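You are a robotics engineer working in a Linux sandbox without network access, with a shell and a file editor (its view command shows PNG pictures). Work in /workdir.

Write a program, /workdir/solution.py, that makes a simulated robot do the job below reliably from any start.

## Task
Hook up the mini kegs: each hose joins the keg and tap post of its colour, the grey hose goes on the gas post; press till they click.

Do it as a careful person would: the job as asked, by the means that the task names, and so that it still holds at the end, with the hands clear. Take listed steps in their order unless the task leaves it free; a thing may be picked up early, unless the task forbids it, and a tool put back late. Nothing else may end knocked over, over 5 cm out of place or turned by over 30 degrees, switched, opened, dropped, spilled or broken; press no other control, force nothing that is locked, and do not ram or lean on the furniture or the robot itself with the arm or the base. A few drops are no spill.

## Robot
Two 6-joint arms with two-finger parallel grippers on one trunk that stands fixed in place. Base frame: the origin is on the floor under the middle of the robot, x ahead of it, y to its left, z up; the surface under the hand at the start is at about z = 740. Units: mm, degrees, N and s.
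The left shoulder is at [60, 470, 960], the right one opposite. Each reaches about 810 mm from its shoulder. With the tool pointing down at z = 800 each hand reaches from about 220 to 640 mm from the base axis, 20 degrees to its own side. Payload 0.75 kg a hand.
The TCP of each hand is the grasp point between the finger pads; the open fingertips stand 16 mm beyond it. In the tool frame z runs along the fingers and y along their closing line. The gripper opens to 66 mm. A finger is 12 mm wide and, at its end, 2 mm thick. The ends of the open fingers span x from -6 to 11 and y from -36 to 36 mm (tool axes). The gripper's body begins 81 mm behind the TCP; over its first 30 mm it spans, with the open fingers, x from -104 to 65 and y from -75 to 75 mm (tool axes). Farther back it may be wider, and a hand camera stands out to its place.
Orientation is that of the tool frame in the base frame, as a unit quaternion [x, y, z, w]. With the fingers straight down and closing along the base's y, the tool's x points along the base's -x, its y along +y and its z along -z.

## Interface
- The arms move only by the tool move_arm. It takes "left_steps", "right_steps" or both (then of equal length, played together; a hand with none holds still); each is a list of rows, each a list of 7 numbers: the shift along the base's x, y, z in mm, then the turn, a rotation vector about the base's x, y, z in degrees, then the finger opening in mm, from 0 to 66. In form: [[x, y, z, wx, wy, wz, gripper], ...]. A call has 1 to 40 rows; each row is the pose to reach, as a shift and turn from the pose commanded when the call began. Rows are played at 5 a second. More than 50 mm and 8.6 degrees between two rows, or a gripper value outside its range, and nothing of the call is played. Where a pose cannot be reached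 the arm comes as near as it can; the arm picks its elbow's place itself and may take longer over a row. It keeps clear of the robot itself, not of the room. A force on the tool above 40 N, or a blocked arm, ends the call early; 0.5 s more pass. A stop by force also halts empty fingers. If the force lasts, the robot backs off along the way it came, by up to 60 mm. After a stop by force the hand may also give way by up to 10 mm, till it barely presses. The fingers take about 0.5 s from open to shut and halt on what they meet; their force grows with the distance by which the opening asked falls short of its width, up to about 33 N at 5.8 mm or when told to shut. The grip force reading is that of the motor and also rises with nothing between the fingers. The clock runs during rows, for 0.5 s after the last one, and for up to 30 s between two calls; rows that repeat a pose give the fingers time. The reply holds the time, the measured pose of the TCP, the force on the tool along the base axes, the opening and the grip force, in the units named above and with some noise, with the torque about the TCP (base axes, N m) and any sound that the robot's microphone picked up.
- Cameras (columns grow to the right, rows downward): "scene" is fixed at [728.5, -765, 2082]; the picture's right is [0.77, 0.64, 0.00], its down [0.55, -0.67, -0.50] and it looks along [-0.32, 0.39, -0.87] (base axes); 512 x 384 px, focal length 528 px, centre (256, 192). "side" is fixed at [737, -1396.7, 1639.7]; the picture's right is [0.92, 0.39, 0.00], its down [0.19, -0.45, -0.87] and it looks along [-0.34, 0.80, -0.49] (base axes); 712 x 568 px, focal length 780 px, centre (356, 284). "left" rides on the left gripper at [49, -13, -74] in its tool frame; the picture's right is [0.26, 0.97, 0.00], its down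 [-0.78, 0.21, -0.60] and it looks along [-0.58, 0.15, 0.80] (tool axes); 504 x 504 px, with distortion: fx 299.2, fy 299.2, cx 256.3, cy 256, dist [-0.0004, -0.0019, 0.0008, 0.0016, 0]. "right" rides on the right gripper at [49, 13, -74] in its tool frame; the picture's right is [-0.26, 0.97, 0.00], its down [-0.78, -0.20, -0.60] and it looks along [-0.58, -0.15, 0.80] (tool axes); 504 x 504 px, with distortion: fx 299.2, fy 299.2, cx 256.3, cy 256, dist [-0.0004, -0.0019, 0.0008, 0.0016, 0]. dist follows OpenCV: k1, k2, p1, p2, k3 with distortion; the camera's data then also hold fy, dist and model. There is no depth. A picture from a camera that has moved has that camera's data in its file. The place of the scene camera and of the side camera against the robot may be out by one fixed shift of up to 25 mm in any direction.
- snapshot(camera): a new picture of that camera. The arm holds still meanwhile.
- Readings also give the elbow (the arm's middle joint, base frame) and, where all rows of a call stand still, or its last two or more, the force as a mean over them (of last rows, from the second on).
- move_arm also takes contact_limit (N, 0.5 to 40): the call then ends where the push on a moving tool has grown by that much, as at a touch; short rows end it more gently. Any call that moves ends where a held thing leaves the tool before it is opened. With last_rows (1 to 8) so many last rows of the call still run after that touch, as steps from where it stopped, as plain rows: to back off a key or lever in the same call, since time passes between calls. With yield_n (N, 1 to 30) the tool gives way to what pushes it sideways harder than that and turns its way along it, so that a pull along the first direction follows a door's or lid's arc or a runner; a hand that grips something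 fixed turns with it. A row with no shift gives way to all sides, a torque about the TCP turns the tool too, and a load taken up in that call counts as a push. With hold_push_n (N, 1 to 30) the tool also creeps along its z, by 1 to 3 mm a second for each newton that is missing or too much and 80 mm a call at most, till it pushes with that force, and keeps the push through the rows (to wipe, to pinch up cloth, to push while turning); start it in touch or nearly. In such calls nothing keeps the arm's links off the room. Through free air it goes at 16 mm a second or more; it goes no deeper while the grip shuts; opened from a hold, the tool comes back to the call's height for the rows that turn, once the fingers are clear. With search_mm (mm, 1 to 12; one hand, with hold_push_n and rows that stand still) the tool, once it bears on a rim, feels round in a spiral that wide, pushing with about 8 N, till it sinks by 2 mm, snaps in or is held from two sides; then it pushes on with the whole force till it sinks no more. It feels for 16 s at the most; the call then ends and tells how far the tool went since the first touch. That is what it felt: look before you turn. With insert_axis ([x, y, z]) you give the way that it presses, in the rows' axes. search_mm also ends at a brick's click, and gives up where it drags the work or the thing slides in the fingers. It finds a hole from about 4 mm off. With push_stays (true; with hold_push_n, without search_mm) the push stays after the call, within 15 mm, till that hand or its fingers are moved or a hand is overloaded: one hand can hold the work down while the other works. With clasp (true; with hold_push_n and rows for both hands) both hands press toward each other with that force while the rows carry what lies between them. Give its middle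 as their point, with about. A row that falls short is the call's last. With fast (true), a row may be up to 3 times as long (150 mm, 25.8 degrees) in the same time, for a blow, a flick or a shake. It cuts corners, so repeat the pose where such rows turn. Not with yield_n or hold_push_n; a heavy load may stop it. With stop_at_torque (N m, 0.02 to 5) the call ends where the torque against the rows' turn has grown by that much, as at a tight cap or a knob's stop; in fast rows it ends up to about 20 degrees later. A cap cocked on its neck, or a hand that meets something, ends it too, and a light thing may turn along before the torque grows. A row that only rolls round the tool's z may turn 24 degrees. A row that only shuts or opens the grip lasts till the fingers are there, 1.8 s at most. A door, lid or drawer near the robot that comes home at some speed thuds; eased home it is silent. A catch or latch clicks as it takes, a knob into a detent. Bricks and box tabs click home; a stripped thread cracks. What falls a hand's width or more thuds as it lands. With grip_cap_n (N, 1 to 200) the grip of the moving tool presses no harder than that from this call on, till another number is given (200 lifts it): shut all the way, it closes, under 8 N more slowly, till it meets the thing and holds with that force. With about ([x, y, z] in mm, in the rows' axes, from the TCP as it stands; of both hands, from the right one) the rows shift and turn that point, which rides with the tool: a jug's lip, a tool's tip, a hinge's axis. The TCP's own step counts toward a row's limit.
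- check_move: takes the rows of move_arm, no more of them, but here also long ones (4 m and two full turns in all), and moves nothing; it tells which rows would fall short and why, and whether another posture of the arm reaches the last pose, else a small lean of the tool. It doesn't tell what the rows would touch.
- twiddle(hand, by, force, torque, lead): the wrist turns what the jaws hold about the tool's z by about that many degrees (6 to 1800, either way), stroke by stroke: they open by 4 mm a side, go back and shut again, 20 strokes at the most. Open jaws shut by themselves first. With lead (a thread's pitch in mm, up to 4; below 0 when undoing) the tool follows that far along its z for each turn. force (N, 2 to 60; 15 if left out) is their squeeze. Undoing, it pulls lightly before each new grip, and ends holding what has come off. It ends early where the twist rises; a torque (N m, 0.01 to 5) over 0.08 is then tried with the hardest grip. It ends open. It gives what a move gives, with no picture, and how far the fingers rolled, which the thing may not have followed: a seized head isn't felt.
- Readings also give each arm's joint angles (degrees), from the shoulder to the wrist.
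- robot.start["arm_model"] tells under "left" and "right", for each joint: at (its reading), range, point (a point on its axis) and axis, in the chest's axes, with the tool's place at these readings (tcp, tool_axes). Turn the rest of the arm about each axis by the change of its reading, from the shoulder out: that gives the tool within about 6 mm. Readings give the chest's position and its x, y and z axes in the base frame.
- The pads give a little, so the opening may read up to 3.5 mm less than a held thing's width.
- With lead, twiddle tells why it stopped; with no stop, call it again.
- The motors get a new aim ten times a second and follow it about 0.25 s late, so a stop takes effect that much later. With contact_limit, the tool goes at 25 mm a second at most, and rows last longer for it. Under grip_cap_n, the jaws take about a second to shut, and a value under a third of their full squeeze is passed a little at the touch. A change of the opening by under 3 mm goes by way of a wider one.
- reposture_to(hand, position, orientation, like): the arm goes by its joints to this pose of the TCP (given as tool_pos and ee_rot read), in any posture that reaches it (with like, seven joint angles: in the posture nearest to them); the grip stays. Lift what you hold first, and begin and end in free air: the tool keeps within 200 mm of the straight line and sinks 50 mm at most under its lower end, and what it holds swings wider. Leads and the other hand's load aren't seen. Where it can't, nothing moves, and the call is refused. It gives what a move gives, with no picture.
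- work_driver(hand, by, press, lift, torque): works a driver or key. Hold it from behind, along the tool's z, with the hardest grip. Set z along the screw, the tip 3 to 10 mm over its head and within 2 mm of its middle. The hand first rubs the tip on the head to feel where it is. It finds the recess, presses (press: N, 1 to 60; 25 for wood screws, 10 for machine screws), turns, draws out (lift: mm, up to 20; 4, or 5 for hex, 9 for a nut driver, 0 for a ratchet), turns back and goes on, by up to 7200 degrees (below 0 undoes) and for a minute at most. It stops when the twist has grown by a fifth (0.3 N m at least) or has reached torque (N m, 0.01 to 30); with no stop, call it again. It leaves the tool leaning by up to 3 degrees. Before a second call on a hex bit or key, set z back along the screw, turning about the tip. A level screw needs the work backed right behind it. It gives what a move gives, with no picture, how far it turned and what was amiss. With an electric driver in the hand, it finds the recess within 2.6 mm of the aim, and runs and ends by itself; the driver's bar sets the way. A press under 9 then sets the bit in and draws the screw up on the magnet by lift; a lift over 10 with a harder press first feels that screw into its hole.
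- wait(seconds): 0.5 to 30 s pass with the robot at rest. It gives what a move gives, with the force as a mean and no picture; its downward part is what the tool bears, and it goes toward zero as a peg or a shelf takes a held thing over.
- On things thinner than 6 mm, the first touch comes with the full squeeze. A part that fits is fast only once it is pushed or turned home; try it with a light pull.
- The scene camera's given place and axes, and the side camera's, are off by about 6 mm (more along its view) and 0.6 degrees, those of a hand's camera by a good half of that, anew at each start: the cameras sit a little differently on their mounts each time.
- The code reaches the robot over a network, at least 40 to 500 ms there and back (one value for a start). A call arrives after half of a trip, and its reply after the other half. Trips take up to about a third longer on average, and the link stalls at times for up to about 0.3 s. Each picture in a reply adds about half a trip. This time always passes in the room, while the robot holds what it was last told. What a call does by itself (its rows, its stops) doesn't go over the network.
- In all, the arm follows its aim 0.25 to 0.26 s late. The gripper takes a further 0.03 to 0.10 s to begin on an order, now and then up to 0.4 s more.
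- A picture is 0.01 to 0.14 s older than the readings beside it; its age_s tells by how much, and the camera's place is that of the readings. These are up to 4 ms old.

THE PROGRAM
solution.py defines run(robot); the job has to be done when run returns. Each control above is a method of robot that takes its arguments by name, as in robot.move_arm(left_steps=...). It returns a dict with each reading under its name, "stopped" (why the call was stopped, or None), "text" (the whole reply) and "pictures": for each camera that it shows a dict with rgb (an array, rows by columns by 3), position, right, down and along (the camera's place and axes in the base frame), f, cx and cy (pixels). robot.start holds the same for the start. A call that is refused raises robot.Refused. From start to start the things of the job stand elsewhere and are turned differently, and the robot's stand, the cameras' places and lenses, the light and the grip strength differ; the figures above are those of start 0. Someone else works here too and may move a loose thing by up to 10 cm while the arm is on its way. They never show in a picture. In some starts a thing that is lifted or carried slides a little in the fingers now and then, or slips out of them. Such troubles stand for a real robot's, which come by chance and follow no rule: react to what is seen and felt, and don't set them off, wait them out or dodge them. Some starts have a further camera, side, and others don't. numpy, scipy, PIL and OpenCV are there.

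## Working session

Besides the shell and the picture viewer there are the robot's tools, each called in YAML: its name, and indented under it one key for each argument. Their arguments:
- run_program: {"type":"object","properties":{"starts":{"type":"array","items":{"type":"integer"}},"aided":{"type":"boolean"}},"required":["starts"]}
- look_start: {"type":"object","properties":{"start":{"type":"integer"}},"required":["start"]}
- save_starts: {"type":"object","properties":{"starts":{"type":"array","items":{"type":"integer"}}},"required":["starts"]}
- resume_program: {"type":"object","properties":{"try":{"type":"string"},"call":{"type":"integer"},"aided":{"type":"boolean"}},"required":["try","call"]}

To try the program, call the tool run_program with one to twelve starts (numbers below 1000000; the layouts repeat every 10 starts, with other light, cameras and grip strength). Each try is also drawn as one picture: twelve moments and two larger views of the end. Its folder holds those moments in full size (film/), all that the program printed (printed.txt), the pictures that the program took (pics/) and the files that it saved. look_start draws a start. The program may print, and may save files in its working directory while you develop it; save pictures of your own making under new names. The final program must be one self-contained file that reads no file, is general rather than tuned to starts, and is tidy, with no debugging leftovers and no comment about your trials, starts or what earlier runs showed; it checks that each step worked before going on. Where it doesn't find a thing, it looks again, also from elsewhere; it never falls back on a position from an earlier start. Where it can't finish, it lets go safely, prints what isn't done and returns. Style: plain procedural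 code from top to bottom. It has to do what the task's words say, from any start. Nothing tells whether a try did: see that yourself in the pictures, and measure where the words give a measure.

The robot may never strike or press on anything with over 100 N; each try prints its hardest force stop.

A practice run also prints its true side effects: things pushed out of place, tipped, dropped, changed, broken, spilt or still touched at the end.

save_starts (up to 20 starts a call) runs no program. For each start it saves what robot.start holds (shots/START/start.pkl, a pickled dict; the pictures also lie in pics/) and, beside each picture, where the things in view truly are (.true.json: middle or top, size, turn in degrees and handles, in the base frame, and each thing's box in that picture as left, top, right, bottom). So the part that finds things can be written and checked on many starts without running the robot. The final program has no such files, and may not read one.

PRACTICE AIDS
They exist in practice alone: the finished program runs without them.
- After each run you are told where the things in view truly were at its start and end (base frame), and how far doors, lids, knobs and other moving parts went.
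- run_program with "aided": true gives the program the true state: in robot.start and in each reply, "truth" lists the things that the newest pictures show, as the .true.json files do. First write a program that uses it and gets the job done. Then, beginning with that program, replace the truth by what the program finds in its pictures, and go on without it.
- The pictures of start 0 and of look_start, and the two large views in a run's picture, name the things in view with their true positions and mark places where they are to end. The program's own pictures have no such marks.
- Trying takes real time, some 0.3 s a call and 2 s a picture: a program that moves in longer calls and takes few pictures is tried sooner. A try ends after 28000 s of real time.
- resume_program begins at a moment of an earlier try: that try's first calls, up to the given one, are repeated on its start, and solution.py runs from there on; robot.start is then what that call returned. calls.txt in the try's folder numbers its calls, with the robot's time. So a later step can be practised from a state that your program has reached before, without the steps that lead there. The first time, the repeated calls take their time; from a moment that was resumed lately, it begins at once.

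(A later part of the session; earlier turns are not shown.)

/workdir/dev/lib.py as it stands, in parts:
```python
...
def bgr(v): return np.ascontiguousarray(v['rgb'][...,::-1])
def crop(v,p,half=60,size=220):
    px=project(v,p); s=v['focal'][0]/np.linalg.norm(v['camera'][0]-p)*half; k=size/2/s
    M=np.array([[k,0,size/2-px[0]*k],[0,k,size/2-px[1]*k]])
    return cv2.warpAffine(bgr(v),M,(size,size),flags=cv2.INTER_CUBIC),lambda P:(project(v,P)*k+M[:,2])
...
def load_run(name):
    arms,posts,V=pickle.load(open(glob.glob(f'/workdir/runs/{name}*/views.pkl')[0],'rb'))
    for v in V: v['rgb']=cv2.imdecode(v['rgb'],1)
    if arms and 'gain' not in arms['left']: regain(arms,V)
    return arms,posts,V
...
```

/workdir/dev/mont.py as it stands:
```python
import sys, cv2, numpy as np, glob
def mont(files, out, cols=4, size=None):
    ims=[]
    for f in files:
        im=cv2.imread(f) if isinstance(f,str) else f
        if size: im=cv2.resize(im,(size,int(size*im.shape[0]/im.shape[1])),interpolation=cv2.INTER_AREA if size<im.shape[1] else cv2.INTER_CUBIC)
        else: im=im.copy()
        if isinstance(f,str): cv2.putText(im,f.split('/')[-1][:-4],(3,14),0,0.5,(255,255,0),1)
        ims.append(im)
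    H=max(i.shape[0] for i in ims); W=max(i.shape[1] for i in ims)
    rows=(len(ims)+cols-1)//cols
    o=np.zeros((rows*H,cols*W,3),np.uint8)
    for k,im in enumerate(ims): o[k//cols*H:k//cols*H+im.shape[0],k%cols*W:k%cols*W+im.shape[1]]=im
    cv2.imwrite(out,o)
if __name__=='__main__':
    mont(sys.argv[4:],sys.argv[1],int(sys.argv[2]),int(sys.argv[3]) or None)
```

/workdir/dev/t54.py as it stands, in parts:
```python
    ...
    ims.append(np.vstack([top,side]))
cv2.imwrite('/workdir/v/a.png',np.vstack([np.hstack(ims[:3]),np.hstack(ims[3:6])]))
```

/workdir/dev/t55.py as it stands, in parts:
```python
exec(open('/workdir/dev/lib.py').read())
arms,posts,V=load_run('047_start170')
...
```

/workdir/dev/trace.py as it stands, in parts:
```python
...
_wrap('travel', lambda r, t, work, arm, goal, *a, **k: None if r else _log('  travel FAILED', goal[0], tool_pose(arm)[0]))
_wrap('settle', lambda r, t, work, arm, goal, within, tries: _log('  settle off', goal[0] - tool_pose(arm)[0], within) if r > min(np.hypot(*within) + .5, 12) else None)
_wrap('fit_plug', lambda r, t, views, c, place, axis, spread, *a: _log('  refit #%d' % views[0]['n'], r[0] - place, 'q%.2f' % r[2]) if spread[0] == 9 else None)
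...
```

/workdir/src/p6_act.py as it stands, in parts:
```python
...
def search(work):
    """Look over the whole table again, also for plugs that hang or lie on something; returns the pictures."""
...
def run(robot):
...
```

```bash
cd /workdir; grep -E "JOB|PRESS|CAP|LEFT|LOST|FETCHED|!|SEARCH|FAILED|BACKED|SHED" runs/050*180/dbg.txt | sed -E 's/\(array\(|np.float64\(|array\(//g; s/([0-9])\.[0-9]{4,}\)/\1/' | cut -c1-150
```

```text
 106 JOB 2.0s STAND tap grey right (26, 0, 30, 0) 6.0 gre[ 338 -365  764] t12 b-37 m0.26  {'red': -150, 'blue': 34}
 138   LEFT gre[ 350 -483  764] t0 b-2 m0.00
 147 JOB 1.5s SEAT tap blue right (27, 15, 210, 0) 0.8 blu[ 386 -486  764] t13 b106 m0.41  {'red': -161, 'blue': 18}
 182   PRESS ON b180 10/6N<11,t4> 4/12N<5,t1> 4/10N<4,t1> 3/13N<4,t1> 3/16N<4,t2> 2/18N<3,t2> 1/-2N<1,t3> [-1.   0.2] n8
 201   CAP True 3 -3/13N<1,t2>(1,-1)* -3/2N<1,t2>(0,-1) r [ 0.2 -0.7]|
 221 JOB 1.3s SEAT tap red right (26, 0, 0, 0) 1.2 red[ 317 -317  761] t0 b86 m0.56  {'red': -161, 'blue': 18}
 252   PRESS ON b45 10/6N<11,t1> 9/12N<9,t5> 8/7N<8,t5> 6/10N<7,t5> 5/16N<6,t5> 5/20N<5,t5> 5/-7N<5,t4> [1.1 2.1] n8
 300   CAP True 7 -2/12N<6,t3>(1,-1) -4/16N<5,t5>(-1,-2) -4/18N<5,t6>(-3,-3) -4/24N<5,t6>(-3,-3) -4/21N<5,t7>(-3,-3) -4/23N<5,t6>(-3,-2) -5/21N<5,t7>(
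 333 JOB 2.0s SEAT keg blue left (27, 30, 15, 0) 0.5 blu[375 102 764] t1 b-7 m0.51  {'red': -161, 'blue': 18}
 367   PRESS ok b-120 5/7N<6,t3> 4/12N<5,t2> 3/15N<4,t2> -1/18N<0,t2>* -1/-0N<0,t2> [0.8 0.5] n8
 381 JOB 2.0s SEAT keg yellow left (27, 15, 180, 0) 0.9 yel[305 176 763] t1 b-143 m0.62  {'red': -161, 'blue': 18}
 422   PRESS ok b150 5/8N<5,t3> 5/13N<4,t3> 1/15N<1,t2>* 0/-3N<0,t1> [-0.   0.6] n7
 490 SEARCHED
 556  FETCHED ('tap', 'yellow') right 13.8 hidden 25.0 at [ 517.8 -182.9  833.3] lean 15 top 863 [ 317.8 -149.1  788.5] [ 34.7 -23.6 -47.5]
 622 SEARCHED
 662  FETCHED ('tap', 'yellow') right 15.8 hidden 25.0 at [ 295.3    8.5 1006. ] lean 40 top 1147 [ 363.8 -165.6  793.9] [-11.3  -7.1 -56.5]
 706 SEARCHED
 749  FETCHED ('tap', 'yellow') right 20.5 hidden 91.0 at [ 462.2 -136.2  857.3] lean 0 top 940 [ 314.7 -139.1  808.3] [ 37.6 -53.6 -80.5]
 809 SEARCHED
 884  FETCHED ('tap', 'grey') right 10.5 hidden 0 at [ 421.3 -295.5  819.7] lean 0 top 908 [ 385.7 -320.9  786.4] [-34.4  38.1 -44. ]
 939 JOB 1.8s FETCH keg red left [260.3, 155.4, 861.8]), 1039, [380.9,  28.6, 813.4])) 14.2 red[266 206 756] t95 b-112 m0.66  {'red': -161, 'blue': 18
 993  FETCHED ('keg', 'red') left 14.2 hidden None at [260.3 155.4 861.8] lean 20 top 1040 [380.9  28.6 813.4] [-24.8  28.7 -89. ]
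1004 JOB 1.3s SEAT keg red right (7, -90, 195, 0) 13.4 red[368  41 755] t96 b108 m0.46  {'red': -161, 'blue': 18}
1019   take FAILED
1085 SEARCHED
1146  FETCHED ('keg', 'red') right 15.7 hidden 7.0 at [363.1  96.2 758.6] lean 20 top 838 [370.8 -62.3 783.1] [-16.  -40.3 -38.5]
1207 SEARCHED
1248     ! ['right'] None pop  [ 481.8 -142.5  890.1] 2.8
1271  FETCHED ('tap', 'yellow') right 24.4 hidden 67.0 at [ 480.1 -141.3  854.6] lean 0 top 943 [ 335.9 -151.8  806.5] [ 16.2 -61.  -77.5]
1294 JOB 1.7s SEAT keg red right (27, -20, 30, -12) 4.3 red[ 339 -136  761] t1 b33 m0.43  {'red': -161, 'blue': 18}
1328   PRESS MISS b-150 22/14N<19,t26> 22/16N<19,t23> [1.1 2.4] n3
1342   LEFT red[337 -62 766] t1 b-113 m0.00
1355 JOB 0.7s SEAT keg red right (8, 55, 0, 0) 5.1 red[325 -90 755] t96 b3 m0.59  {'red': -161, 'blue': 18}
1395   PRESS ok b-178 5/10N<5,t1> 4/15N<4,t1> 4/18N<4,t1> -1/20N<0,t0>* -0/-1N<0,t0> [-1.8  2.6] n8
1429 JOB 1.0s SEAT tap yellow right (7, 70, 15, 0) 12.5 yel[387  35 756] t96 b-24 m0.37  {'red': -161, 'blue': 18}
1447   take FAILED
1469 JOB 0.9s SEAT tap yellow right (7, 70, 15, 0) 13.0 yel[387  34 755] t96 b-25 m0.25  {'red': -161, 'blue': 18}
1497   take FAILED
1520 JOB 0.3s STAND tap yellow right (7, -90, 225, 0) 16.9 yel[395  36 758] t124 b-113 m0.14  {'red': -161, 'blue': 18}
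1535   take FAILED
1552 JOB 1.1s FETCH tap yellow right [367.5,  17.2, 760.5]), 858, [ 354.8, -132.1,  775.6])) 25.3 yel[398  36 756] t117 b-164 m0.14  {'red': -161, 'bl
1577  FETCHED ('tap', 'yellow') right 25.3 hidden None at [367.5  17.2 760.5] lean 40 top 858 [ 354.8 -132.1  775.6] [ -2.   -0.6 -26. ]
1594 JOB 0.6s SEAT tap yellow right (7, 70, 45, 0) 14.1 yel[398  38 767] t99 b9 m0.13  {'red': -161, 'blue': 18}
1619   take FAILED
1646 JOB 1.1s SEAT tap yellow right (8, -55, 195, 0) 10.0 yel[388  35 756] t105 b-24 m0.31  {'red': -161, 'blue': 18}
1672   take FAILED
1689 JOB 0.4s SEAT tap yellow right (8, 55, 0, 0) 7.8 yel[390  22 756] t92 b-56 m0.26  {'red': -161, 'blue': 18}
1707   take FAILED
1728 JOB 0.6s SEAT tap yellow right (8, -55, 195, 0) 7.8 yel[389  23 756] t94 b-79 m0.41  {'red': -161, 'blue': 18}
1744   take FAILED
1761 JOB 0.5s SEAT tap yellow right (8, -55, 195, 0) 9.4 yel[389  23 756] t96 b-77 m0.32  {'red': -161, 'blue': 18}
1787   take FAILED
1804 JOB 0.8s SEAT tap yellow right (8, -55, 165, 0) 9.7 yel[391  23 756] t94 b-80 m0.59  {'red': -161, 'blue': 18}
1829   take FAILED
1846 JOB 0.7s SEAT tap yellow right (7, 70, 0, 0) 10.2 yel[385  21 756] t94 b-93 m0.50  {'red': -161, 'blue': 18}
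1896   PRESS ok b57 4/12N<4,t1> 4/19N<4,t1> 0/16N<0,t1>* -0/-5N<0,t1> [ 0.1 -0.5] n7
1911 JOB 0.5s SEAT tap grey right (8, -55, 195, 0) 10.1 gre[ 368 -314  753] t98 b-109 m0.31  {'red': -161, 'blue': 18}
1927   take FAILED
1938 JOB 0.4s SEAT tap grey right (8, -55, 165, 0) 9.6 gre[ 349 -312  753] t97 b-84 m0.36  {'red': -161, 'blue': 18}
1957   take FAILED
1973 JOB 1.3s FETCH tap grey right [ 405.6, -338.3,  775.9]), 846, [ 377.5, -279.8,  775.6])) 13.3 gre[ 390 -295  755] t88 b-90 m0.17  {'red': -161, '
1989  FETCHED ('tap', 'grey') right 13.3 hidden None at [ 405.6 -338.3  775.9] lean 15 top 847 [ 377.5 -279.8  775.6] [-26.1  17.  -26. ]
2110 SEARCHED
2169     ! ['right'] row 5 (right hand): the held thing left the tool None  [307.4 -59.3 805.1] 45.2
2169  FETCHED ('tap', 'red') right 13.5 hidden 0 at [309.9 -56.8 762.6] lean 20 top 880 [ 344.8 -128.1  781. ] [-11.7  -4.7 -35. ]
2219 SEARCHED
2245  FETCHED ('tap', 'red') left 15.4 hidden 0 at [331.1 -26.7 769. ] lean 20 top 993 [344.   56.5 797.2] [ 10.5 -29.4 -62. ]
2290 SEARCHED
2310 JOB 0.6s STAND tap red right (7, 90, 0, 0) 12.1 red[378 -17 766] t121 b73 m0.16  {'red': -161, 'blue': 18}
2316   take FAILED
2323 JOB 1.0s STAND tap red right (7, -90, 240, 0) 17.2 red[406 -38 766] t118 b-150 m0.19  {'red': -161, 'blue': 18}
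2354   take FAILED
2380 JOB 0.6s SEAT tap grey right (8, 55, 0, 0) 5.6 gre[ 357 -295  760] t72 b-8 m0.17  {'red': -161, 'blue': 18}
2392   take FAILED
2407 JOB 0.8s SEAT tap grey right (7, -70, 195, 0) 11.6 gre[ 359 -295  753] t95 b-94 m0.43  {'red': -161, 'blue': 18}
2445   PRESS ON b151 11/13N<13,t2> 4/16N<6,t5> 4/13N<6,t5> 4/18N<6,t5> 3/20N<5,t5> -1/19N<2,t4> -0/1N<2,t4> [-0.2 -0.1] n8
2470   CAP True 3 -5/11N<1,t1>(-1,0) -7/19N<0,t2>(1,-1)* -6/3N<0,t2>(1,-1) r [ 0.8 -1. ]|
2470 JOB None ['red[412 -33 765] t128 b-70 m0.22']
2596 SEARCHED
```

```bash
cd /workdir && grep -E "JOB|PRESS|CAP|LEFT|LOST|!|SEARCH|FAILED|BACKED|SHED" runs/050*190/dbg.txt | sed -E 's/\(array\(|np.float64\(|array\(//g; s/([0-9])\.[0-9]{4,}\)/\1/' | cut -c1-130; echo;  grep -E "JOB|MISS|CAP|LEFT|LOST|!|SEARCH|FAILED|BACKED|SHED" runs/050*156/dbg.txt | sed -E 's/\(array\(|np.float64\(|array\(//g; s/([0-9])\.[0-9]{4,}\)/\1/' | cut -c1-130
```

```text
 108 JOB 1.9s STAND tap grey right (26, 0, 30, 0) 5.4 gre[ 338 -366  764] t12 b-39 m0.23  {'red': -154, 'blue': 36}
 140   LEFT gre[ 350 -483  764] t1 b-2 m0.00
 149 JOB 1.3s SEAT tap blue right (26, 0, 330, 0) 0.9 blu[ 384 -473  762] t7 b84 m0.43  {'red': -154, 'blue': 41}
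 168     ! ['right'] row 9 (right hand): the held thing left the tool None  [ 410.2 -318.1  887.2] 0.0
 168   travel FAILED [ 474.7 -233.7  917.2] [ 410.2 -318.1  887.2]
 168   LOST blu[ 409 -323  762] t0 b127 m0.00
 195 JOB 0.5s SLIDE tap grey right (27, -20, 225, 0) 0.7 gre[ 361 -414  765] t38 b11 m0.37 [-49.  -45.2   0. ] {'red': -154, 'blue
 217   LEFT gre[ 312 -460  765] t40 b5 m0.00
 226 JOB 2.1s SEAT tap blue right (27, 15, 165, 0) 0.4 blu[ 348 -465  761] t0 b87 m0.54  
 262   PRESS ON b180 10/6N<11,t2> 5/11N<6,t2> 3/12N<4,t2> 3/15N<4,t2> 2/19N<3,t2> 0/18N<1,t3> 0/2N<1,t3> [ 0.2 -0.4] n8
 280   CAP True 3 -4/8N<1,t3>(0,1) -6/15N<0,t2>(1,0)* -5/0N<0,t1>(1,0) r [1. 0.]|
 295 JOB 2.4s SEAT keg blue left (27, 30, 0, 0) 0.5 blu[377 112 761] t1 b16 m0.50  
 330   PRESS ok b-105 4/13N<5,t1> 4/16N<4,t1> 0/16N<1,t1>* -1/-1N<0,t1> [-2.1  0.2] n7
 380 JOB 3.4s SEAT keg yellow left (27, 15, 195, 0) 0.7 yel[305 209 762] t1 b-117 m0.59  
 427   PRESS ok b150 3/3N<5,t1> 3/15N<5,t1> 2/15N<4,t0> -2/15N<0,t2>* -2/-3N<0,t2> [0.1 0.3] n8
 497 SEARCHED
 574 JOB 1.3s SEAT tap yellow right (26, 0, 0, 0) 0.3 yel[ 306 -320  762] t1 b-16 m0.57  
 609   PRESS ok b105 4/12N<4,t1> 4/14N<4,t1> 3/17N<4,t1> -1/17N<0,t1>* -1/-2N<0,t1> [ 0.4 -0.6] n8
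 698 SEARCHED
 755     ! ['right'] out of reach None  [ 392.3 -239.7  779.2] 45.6
 814 SEARCHED
 836 JOB 1.3s SEAT tap red right (8, -55, 120, 0) 7.7 red[ 437 -280  813] t47 b136 m0.29  
 865     ! ['right'] row 1 (right hand): the held thing left the tool None  [ 359.3 -207.3  843.1] 0.1
 868   LOST red[ 356 -211  762] t0 b-63 m0.00
 898 JOB 2.6s SEAT keg red left (26, 45, 45, 0) 3.9 red[316 238 761] t0 b-171 m0.57  
 943   PRESS ON b-106 13/7N<13,t1> 10/8N<10,t6> 6/5N<6,t3> 5/11N<5,t0> 3/14N<4,t3> 3/16N<4,t4> 3/-2N<4,t4> [-2.5  2. ] n8
 967   CAP True 4 -1/16N<4,t2>(1,2) -1/16N<3,t3>(1,2) -4/19N<0,t2>(1,2)* -4/6N<0,t2>(2,2) r [1.6 1.9]|
 984 JOB 0.5s SEAT tap red right (7, 70, 15, 0) 9.6 red[ 346 -253  754] t95 b36 m0.59  
 998   take FAILED
1013 JOB 0.8s SEAT tap red right (7, 70, 15, 0) 10.9 red[ 346 -253  754] t94 b38 m0.63  
1036   take FAILED
1052 JOB 1.7s SEAT tap red right (7, 70, 15, 0) 12.4 red[ 347 -253  754] t93 b38 m0.63  
1075   take FAILED
1092 JOB 1.8s STAND tap red right (7, -90, 180, 0) 13.4 red[ 346 -253  754] t94 b37 m0.64  
1118   LEFT red[ 334 -222  754] t90 b-65 m0.00
1134 JOB 1.5s FETCH tap red right [ 355.3, -268.6,  788.8]), 848, [ 375.5, -166.8,  775.6])) 13.1 red[ 312 -251  755] t96 b-12 m0.
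1184 JOB 1.9s SEAT tap red right (26, 0, 0, -12) 1.0 red[ 330 -166  766] t22 b-12 m0.59  
1226   PRESS ok b135 5/9N<5,t4> 5/14N<5,t4> 3/19N<4,t4> -1/19N<0,t2>* -0/-2N<0,t2> [ 1.  -0.1] n8
1244 JOB 0.2s SEAT tap grey right (8, -55, 165, 0) 9.0 gre[ 317 -474  753] t99 b-39 m0.44  
1280   PRESS ON b-166 10/9N<10,t5> 6/18N<6,t5> 6/11N<5,t5> 5/11N<4,t3> 4/18N<4,t4> 3/20N<2,t3> 3/0N<2,t4> [ 0.1 -0.9] n8
1305   CAP True 3 -5/13N<2,t1>(-1,-2) -8/17N<0,t2>(-1,-1)* -7/2N<0,t2>(-1,-2) r [-1.2 -1.5]|

 135 JOB 1.6s SLIDE tap blue right (26, 0, 0, 0) -0.0 blu[ 430 -270  761] t0 b78 m0.50 [-69.9 -47.1   0. ] 
 160   LEFT blu[ 360 -319  762] t1 b76 m0.00
 175 JOB 1.1s SLIDE tap blue right (26, 0, 0, 0) 4.0 blu[ 360 -314  762] t5 b68 m0.52 [61.3  1.5  0. ] 
 198   LEFT blu[ 422 -313  763] t4 b68 m0.00
 215 JOB 1.2s FETCH tap blue right [ 451.5, -256.5,  770.1]), 849, [338.4, -51.8, 775.6])) 10.6 blu[ 462 -308  755] t95 b109 m0.22
 271 JOB 1.1s SEAT tap blue right (8, -55, 180, 0) 7.9 blu[364 -71 753] t96 b144 m0.39  
 296   take FAILED
 316 JOB 2.8s SEAT keg blue left (27, 15, 180, 0) 1.7 blu[418 239 762] t1 b161 m0.42  
 420 SEARCHED
 454 JOB 0.4s SEAT tap blue right (9, -45, 180, 0) 6.4 blu[372 -72 753] t95 b-146 m0.39  
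 489   travel FAILED [ 519.  -126.1  894.3] [490.7 -85.8 899.2]
 490     ! ['right'] row 3 (right hand): the arm was blocked None  [493.4 -80.9 899.2] 28.5
 491   BACKED right [488.6 -82.8 894.7] stops 1.0
 491   travel FAILED [ 519.  -126.1  894.3] [488.6 -82.8 894.7]
 493   travel FAILED [ 519.  -126.1  894.3] [499.2 -88.5 897.1]
 494     ! ['right'] row 4 (right hand):  40 N  None  [495.1 -83.1 896.3] 28.5
 496   BACKED right [495.7 -84.7 896.8] stops 1.9
 496   travel FAILED [ 519.  -126.1  894.3] [495.7 -84.7 896.8]
 497   travel FAILED [ 519.  -126.1  894.3] [499.4 -90.3 896.3]
 499     ! ['right'] row 5 (right hand): the arm was blocked None  [496.3 -84.9 897.5] 28.4
 500   BACKED right [496.6 -86.  896.5] stops 2.8
 500   travel FAILED [ 519.  -126.1  894.3] [496.6 -86.  896.5]
 533   LEFT blu[347 -29 764] t3 b-112 m0.00
 570 JOB 1.6s SEAT tap red right (27, 30, 165, 0) 0.7 red[ 412 -177  760] t1 b-179 m0.57  
 633   CAP True 3 0/12N<4,t2>(2,0) 0/15N<4,t2>(2,1) -0/20N<3,t1>(3,1) -4/21N<-1,t0>(4,1)* -4/-0N<-1,t0>(4,1) r [3.6 1.1]|
 655 JOB 1.6s SEAT keg red left (27, 30, 15, 0) 0.7 red[405 316 762] t1 b27 m0.49  
 719   CAP True 3 -3/12N<2,t4>(-1,-1) -4/16N<2,t6>(-1,0) -4/21N<2,t7>(-1,1) -4/24N<2,t7>(-2,2) -4/24N<2,t8>(-3,1) -4/22N<2,t8>(-3,
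 736 JOB 0.5s SEAT tap blue right (8, -55, 180, 0) 9.7 blu[339 -12 753] t94 b-112 m0.40  
 784   PRESS MISS b-161 19/10N<18,t2> 18/9N<17,t11> [4.3 2.6] n3
 831   LEFT blu[386 -72 757] t91 b143 m0.00
 842 JOB 0.3s SEAT tap blue right (8, 55, 345, 0) 6.6 blu[381 -67 758] t73 b147 m0.36  
 861   take FAILED
 876 JOB 0.5s SEAT tap blue right (9, 45, 345, 0) 8.3 blu[381 -65 759] t72 b149 m0.40  
 896   take FAILED
 923 JOB 3.5s SEAT tap yellow right (27, 15, 165, 0) 0.1 yel[ 362 -246  763] t0 b168 m0.62  
 975   CAP True 3 -1/12N<3,t3>(0,1) -4/15N<0,t2>(1,1)* -4/2N<0,t2>(1,2) r [0.9 1.8]|
 992 JOB 1.8s SEAT keg yellow left (27, 15, 180, 0) 0.6 yel[311 250 763] t1 b-174 m0.60  
1043 JOB 0.5s SEAT tap blue right (7, -70, 165, 0) 11.9 blu[382 -63 755] t86 b151 m0.40  
1065   take FAILED
1079 JOB 1.0s SEAT tap blue right (7, -70, 165, 0) 12.3 blu[381 -62 756] t86 b154 m0.39  
1103   take FAILED
1116 JOB 1.7s SEAT tap blue right (8, 55, 0, 0) 13.4 blu[376 -62 755] t85 b154 m0.38  
1188 JOB 0.7s SEAT tap grey right (8, 55, 0, 0) 6.6 gre[ 306 -286  753] t93 b-166 m0.34  
1252   CAP True 3 -1/12N<6,t4>(3,-1) -2/17N<4,t3>(2,-2) -3/22N<4,t4>(1,-3) -4/21N<3,t5>(1,-3) -5/23N<2,t5>(0,-5) -6/20N<0,t1>(3,-3
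```

```bash
cd /workdir && cat > dev/t56.py <<'E'
import glob,re,sys
ok=0
for f in sorted(sum([glob.glob(f'/workdir/runs/{a}*/dbg.txt') for a in sys.argv[1:]],[])):
    L=open(f).read().split('\n')
    for i,l in enumerate(L):
        if ' JOB ' in l and re.search(r'SEAT|STAND|SLIDE',l):
            seg=[]
            for m in L[i+1:i+12]:
                if 'hand #' in m or 'JOB' in m or 'stock' in m: break
                seg.append(m)
                if 'take FAILED' in m: break
            g=re.search(r'\(.*?\)',l).group(0); lying=int(re.search(r' t(\d+) ',l).group(1))>40
            if any('take FAILED' in m for m in seg):
                print(f.split('/')[3][4:],l[:4],g,re.search(r'[a-z]{3}\[.*m0\.\d+',l).group(0),'|',' '.join(re.sub(r' +',' ',m[5:]).strip() for m in seg[:-1])[:130])
            elif lying: ok+=1
print('lying ok',ok)
E
python dev/t56.py 050 047 045 | sed 's/start//; s/refit //; s/settle off/so/' | cut -c1-190
```

```text
144  688 (26, 45, 180, 0) red[370 148 762] t0 b-88 m0.61 | #116 [-2.5 0.5 1.1] q0.88 so [0.9 2.4 4.1] (1.5, 1.2)
152 1060 (9, -45, 180, 0) yel[ 357 -173  753] t96 b-157 m0.51 | #155 [-0.3 0.3 -0.7] q0.80 ! ['right'] row 2 (right hand): 42 N None [ 366.9 -168.5 778.1] 46.3 so [ -5.6 -10. -15.3
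152 1095 (8, -55, 180, 0) yel[ 351 -197  754] t96 b-156 m0.46 | #159 [-0.6 -0.4 -0.9] q0.81 grip 34.3
152 1128 (8, -55, 195, 0) yel[ 351 -209  753] t97 b88 m0.55 | #163 [-0.9 -1. -1.1] q0.71 ! ['right'] row 2 (right hand): 44 N None [ 361. -204. 775.5] 48.1 so [ -1.1 -6. -11.9] (
160 1709 (8, -55, 195, 0) red[ 359 -136  754] t94 b-56 m0.46 | #251 [-4.8 6.7 1. ] q0.20
160 1763 (7, 90, 0, 0) red[ 357 -124  756] t94 b-98 m0.29 | #253 [-1.2 0.4 0.1] q0.08
160 2005 (8, -55, 195, 0) red[ 341 -164  754] t95 b-97 m0.25 | #295 [-0.7 0. 0.5] q0.69 so [-3.5 0.6 -4.7] (1.5, 1.2)
160 2030 (7, 90, 0, 0) red[ 341 -160  754] t94 b-101 m0.31 | ! ['right'] row 15 (right hand): the arm was blocked None [ 348.7 -115.8 968. ] 45.0 travel FAILED [ 332.2 -157.5 827. ] [355.7 -
170  252 (26, 0, 180, 0) blu[ 406 -559  760] t0 b117 m0.51 | #44 [0.1 0.3 0.5] q0.73 grip 26.5
170 2072 (26, 45, 0, 0) red[ 394 -315  776] t89 b-29 m0.27 | #355 [ 1.9 -0.8 0.1] q0.65 so [-0.6 -2.8 -1.7] (1.5, 1.2) grip 34.5
156  271 (8, -55, 180, 0) blu[364 -71 753] t96 b144 m0.39 | #43 [-0.6 -2. -0.6] q0.84 grip 30.9
156  842 (8, 55, 345, 0) blu[381 -67 758] t73 b147 m0.36 | #114 [0.3 0.5 0.2] q0.75 grip 32.8
156  876 (9, 45, 345, 0) blu[381 -65 759] t72 b149 m0.40 | #118 [0.1 0.1 0.3] q0.86 grip 33.0
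156 1043 (7, -70, 165, 0) blu[382 -63 755] t86 b151 m0.40 | #139 [-0.4 -0.5 -1.2] q0.78 grip 33.5
156 1079 (7, -70, 165, 0) blu[381 -62 756] t86 b154 m0.39 | #143 [-0.9 -0.8 -1.3] q0.75 grip 33.7
158  232 (27, 15, 180, -24) blu[449  50 762] t0 b-102 m0.48 | #36 [-1.2 0.7 0.2] q0.78 grip 26.4
158  279 (27, -20, 345, 24) blu[460  45 763] t0 b-109 m0.51 | #39 [ 1.2 -0.6 0.2] q0.81 grip 28.1
180 1004 (7, -90, 195, 0) red[368  41 755] t96 b108 m0.46 | #181 [3.4 3. 0. ] q0.13
180 1429 (7, 70, 15, 0) yel[387  35 756] t96 b-24 m0.37 | #255 [ 0.5 -0.6 -0.5] q0.42
180 1469 (7, 70, 15, 0) yel[387  34 755] t96 b-25 m0.25 | #258 [ 1.3 0.5 -0.2] q1.00 so [-9.8 2.2 -8.6] (2, 5)
180 1520 (7, -90, 225, 0) yel[395  36 758] t124 b-113 m0.14 | #261 [ 5.5 -1.1 0.1] q0.24
180 1594 (7, 70, 45, 0) yel[398  38 767] t99 b9 m0.13 | #266 [ 0.9 -1.9 0.2] q0.31
180 1646 (8, -55, 195, 0) yel[388  35 756] t105 b-24 m0.31 | #269 [ 0.2 -1.8 -0.3] q0.54 so [-3.3 0.6 -3.1] (1.5, 1.2)
180 1689 (8, 55, 0, 0) yel[390  22 756] t92 b-56 m0.26 | #272 [ 3.4 0.2 -0. ] q0.36
180 1728 (8, -55, 195, 0) yel[389  23 756] t94 b-79 m0.41 | #275 [-2.8 0.4 0.8] q0.39
180 1761 (8, -55, 195, 0) yel[389  23 756] t96 b-77 m0.32 | #278 [-0.1 -0.2 0.4] q0.47 so [-0.7 -2.2 -4.6] (1.5, 1.2)
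180 1804 (8, -55, 165, 0) yel[391  23 756] t94 b-80 m0.59 | #281 [ 1.1 -0.8 0.5] q0.68 so [-3.6 1.7 -1.5] (1.5, 1.2)
180 1911 (8, -55, 195, 0) gre[ 368 -314  753] t98 b-109 m0.31 | #291 [ 2.2 -0.1 -0.2] q0.70
180 1938 (8, -55, 165, 0) gre[ 349 -312  753] t97 b-84 m0.36 | #295 [1.4 0.8 0.1] q0.89 grip 37.1
180 2310 (7, 90, 0, 0) red[378 -17 766] t121 b73 m0.16 | #380 [ 3.4 -3.7 0.5] q0.44
180 2323 (7, -90, 240, 0) red[406 -38 766] t118 b-150 m0.19 | #383 [-2.5 7.7 2. ] q0.61 grip 31.1
180 2380 (8, 55, 0, 0) gre[ 357 -295  760] t72 b-8 m0.17 | #389 [ 2.9 0.6 -0.2] q0.33
190  984 (7, 70, 15, 0) red[ 346 -253  754] t95 b36 m0.59 | #175 [-0.2 -0.2 -0.9] q1.00
190 1013 (7, 70, 15, 0) red[ 346 -253  754] t94 b38 m0.63 | #179 [-0.1 0. -0.8] q0.97
190 1052 (7, 70, 15, 0) red[ 347 -253  754] t93 b38 m0.63 | #183 [-0.3 -0.2 -0.7] q1.00
lying ok 36
```

```bash
cd /workdir && cat > dev/t57.py <<'E'
exec(open('/workdir/dev/lib.py').read())
ims=[]; runs={}
for a in sys.argv[1:]:
    run,n,*p=a.split(':'); p=np.array([float(x) for x in p[0].split(',')])
    if run not in runs: runs={run:load_run(run)}
    V=runs[run][2]; n=int(n)
    for k in (n-2,n):
        im=crop(V[k],p,65,300)[0]; cv2.putText(im,run[-3:]+' #%d'%k,(5,18),0,.6,(255,255,0),2); ims.append(im)
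ims+=[ims[0]*0]*(-len(ims)%4)
cv2.imwrite('/workdir/v/a.png',np.vstack([np.hstack(ims[i:i+4]) for i in range(0,len(ims),4)]))
E
python dev/t57.py 050_start156:43:364,-71,753 050_start156:114:381,-67,758 050_start190:175:346,-253,754 047_start152:159:351,-197,754 050_start180:291:368,-314,753 050_start180:295:349,-312,753
```

```text
(no output)
```

View /workdir/v/a.png

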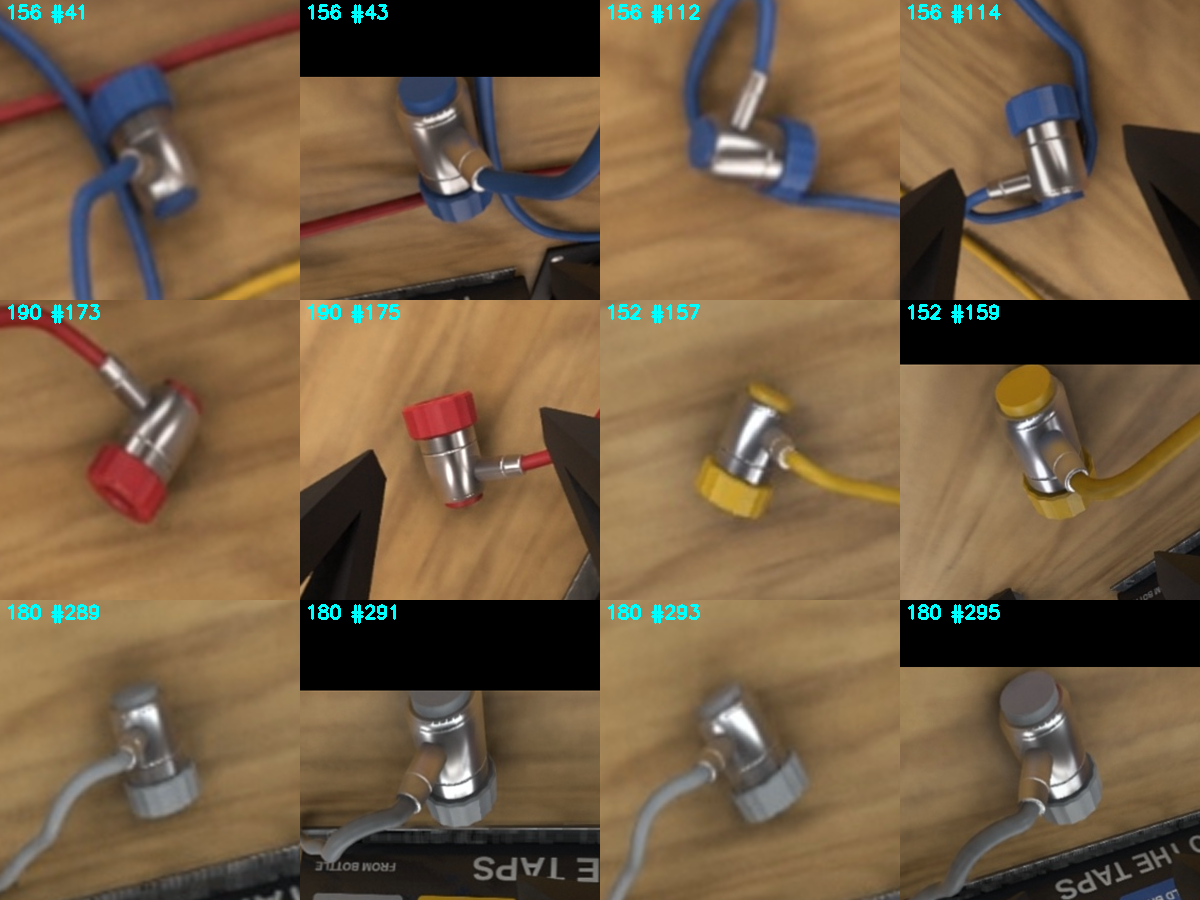

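```bash
cd /workdir && cat > dev/t58.py <<'E'
exec(open('/workdir/dev/lib.py').read())
arms,posts,V=load_run(sys.argv[1]); t0,t1,step=map(float,sys.argv[2:5])
vs=[v for v in V if t0<=v['clock']<=t1 and v['hand']==(sys.argv[5] if len(sys.argv)>5 else 'right')][::int(step)][:12]
ims=[]
for v in vs:
    im=cv2.resize(bgr(v),(336,336),interpolation=cv2.INTER_AREA); cv2.putText(im,'#%d %ds'%(v['n'],v['clock']),(5,18),0,.6,(255,255,0),2); ims.append(im)
    print(v['n'],int(v['clock']),[(t['name'][:3],np.round(t['centre']).astype(int).tolist(),int(t['tilt'])) for t in v['truth'] or [] if 'plug' in t['name'] and t['centre'][1]<0])
ims+=[ims[0]*0]*(-len(ims)%4)
cv2.imwrite('/workdir/v/a.png',np.vstack([np.hstack(ims[i:i+4]) for i in range(0,len(ims),4)]))
E
python dev/t58.py 050_start180 215 310 1
```

```text
40 220 [('yel', [305, -350, 765], 7), ('red', [321, -310, 762], 0), ('blu', [480, -241, 846], 2), ('gre', [416, -249, 759], 98)]
41 230 [('yel', [305, -350, 765], 7), ('red', [321, -310, 762], 0), ('blu', [480, -241, 846], 2), ('gre', [416, -249, 759], 98)]
42 236 [('yel', [306, -360, 793], 55), ('red', [314, -314, 819], 2), ('blu', [480, -241, 846], 2), ('gre', [416, -249, 759], 98)]
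43 241 [('yel', [498, -207, 865], 94), ('red', [493, -163, 897], 1), ('blu', [480, -241, 846], 2), ('gre', [416, -249, 759], 98)]
44 252 [('yel', [532, -165, 807], 96), ('red', [489, -165, 850], 4), ('blu', [480, -241, 846], 2), ('gre', [416, -249, 759], 98)]
45 258 [('yel', [532, -164, 806], 97), ('red', [489, -166, 851], 3), ('blu', [480, -241, 846], 2), ('gre', [416, -249, 759], 98)]
46 280 [('yel', [529, -156, 815], 138), ('red', [488, -167, 849], 2), ('blu', [480, -241, 846], 2), ('gre', [416, -249, 759], 98)]
```

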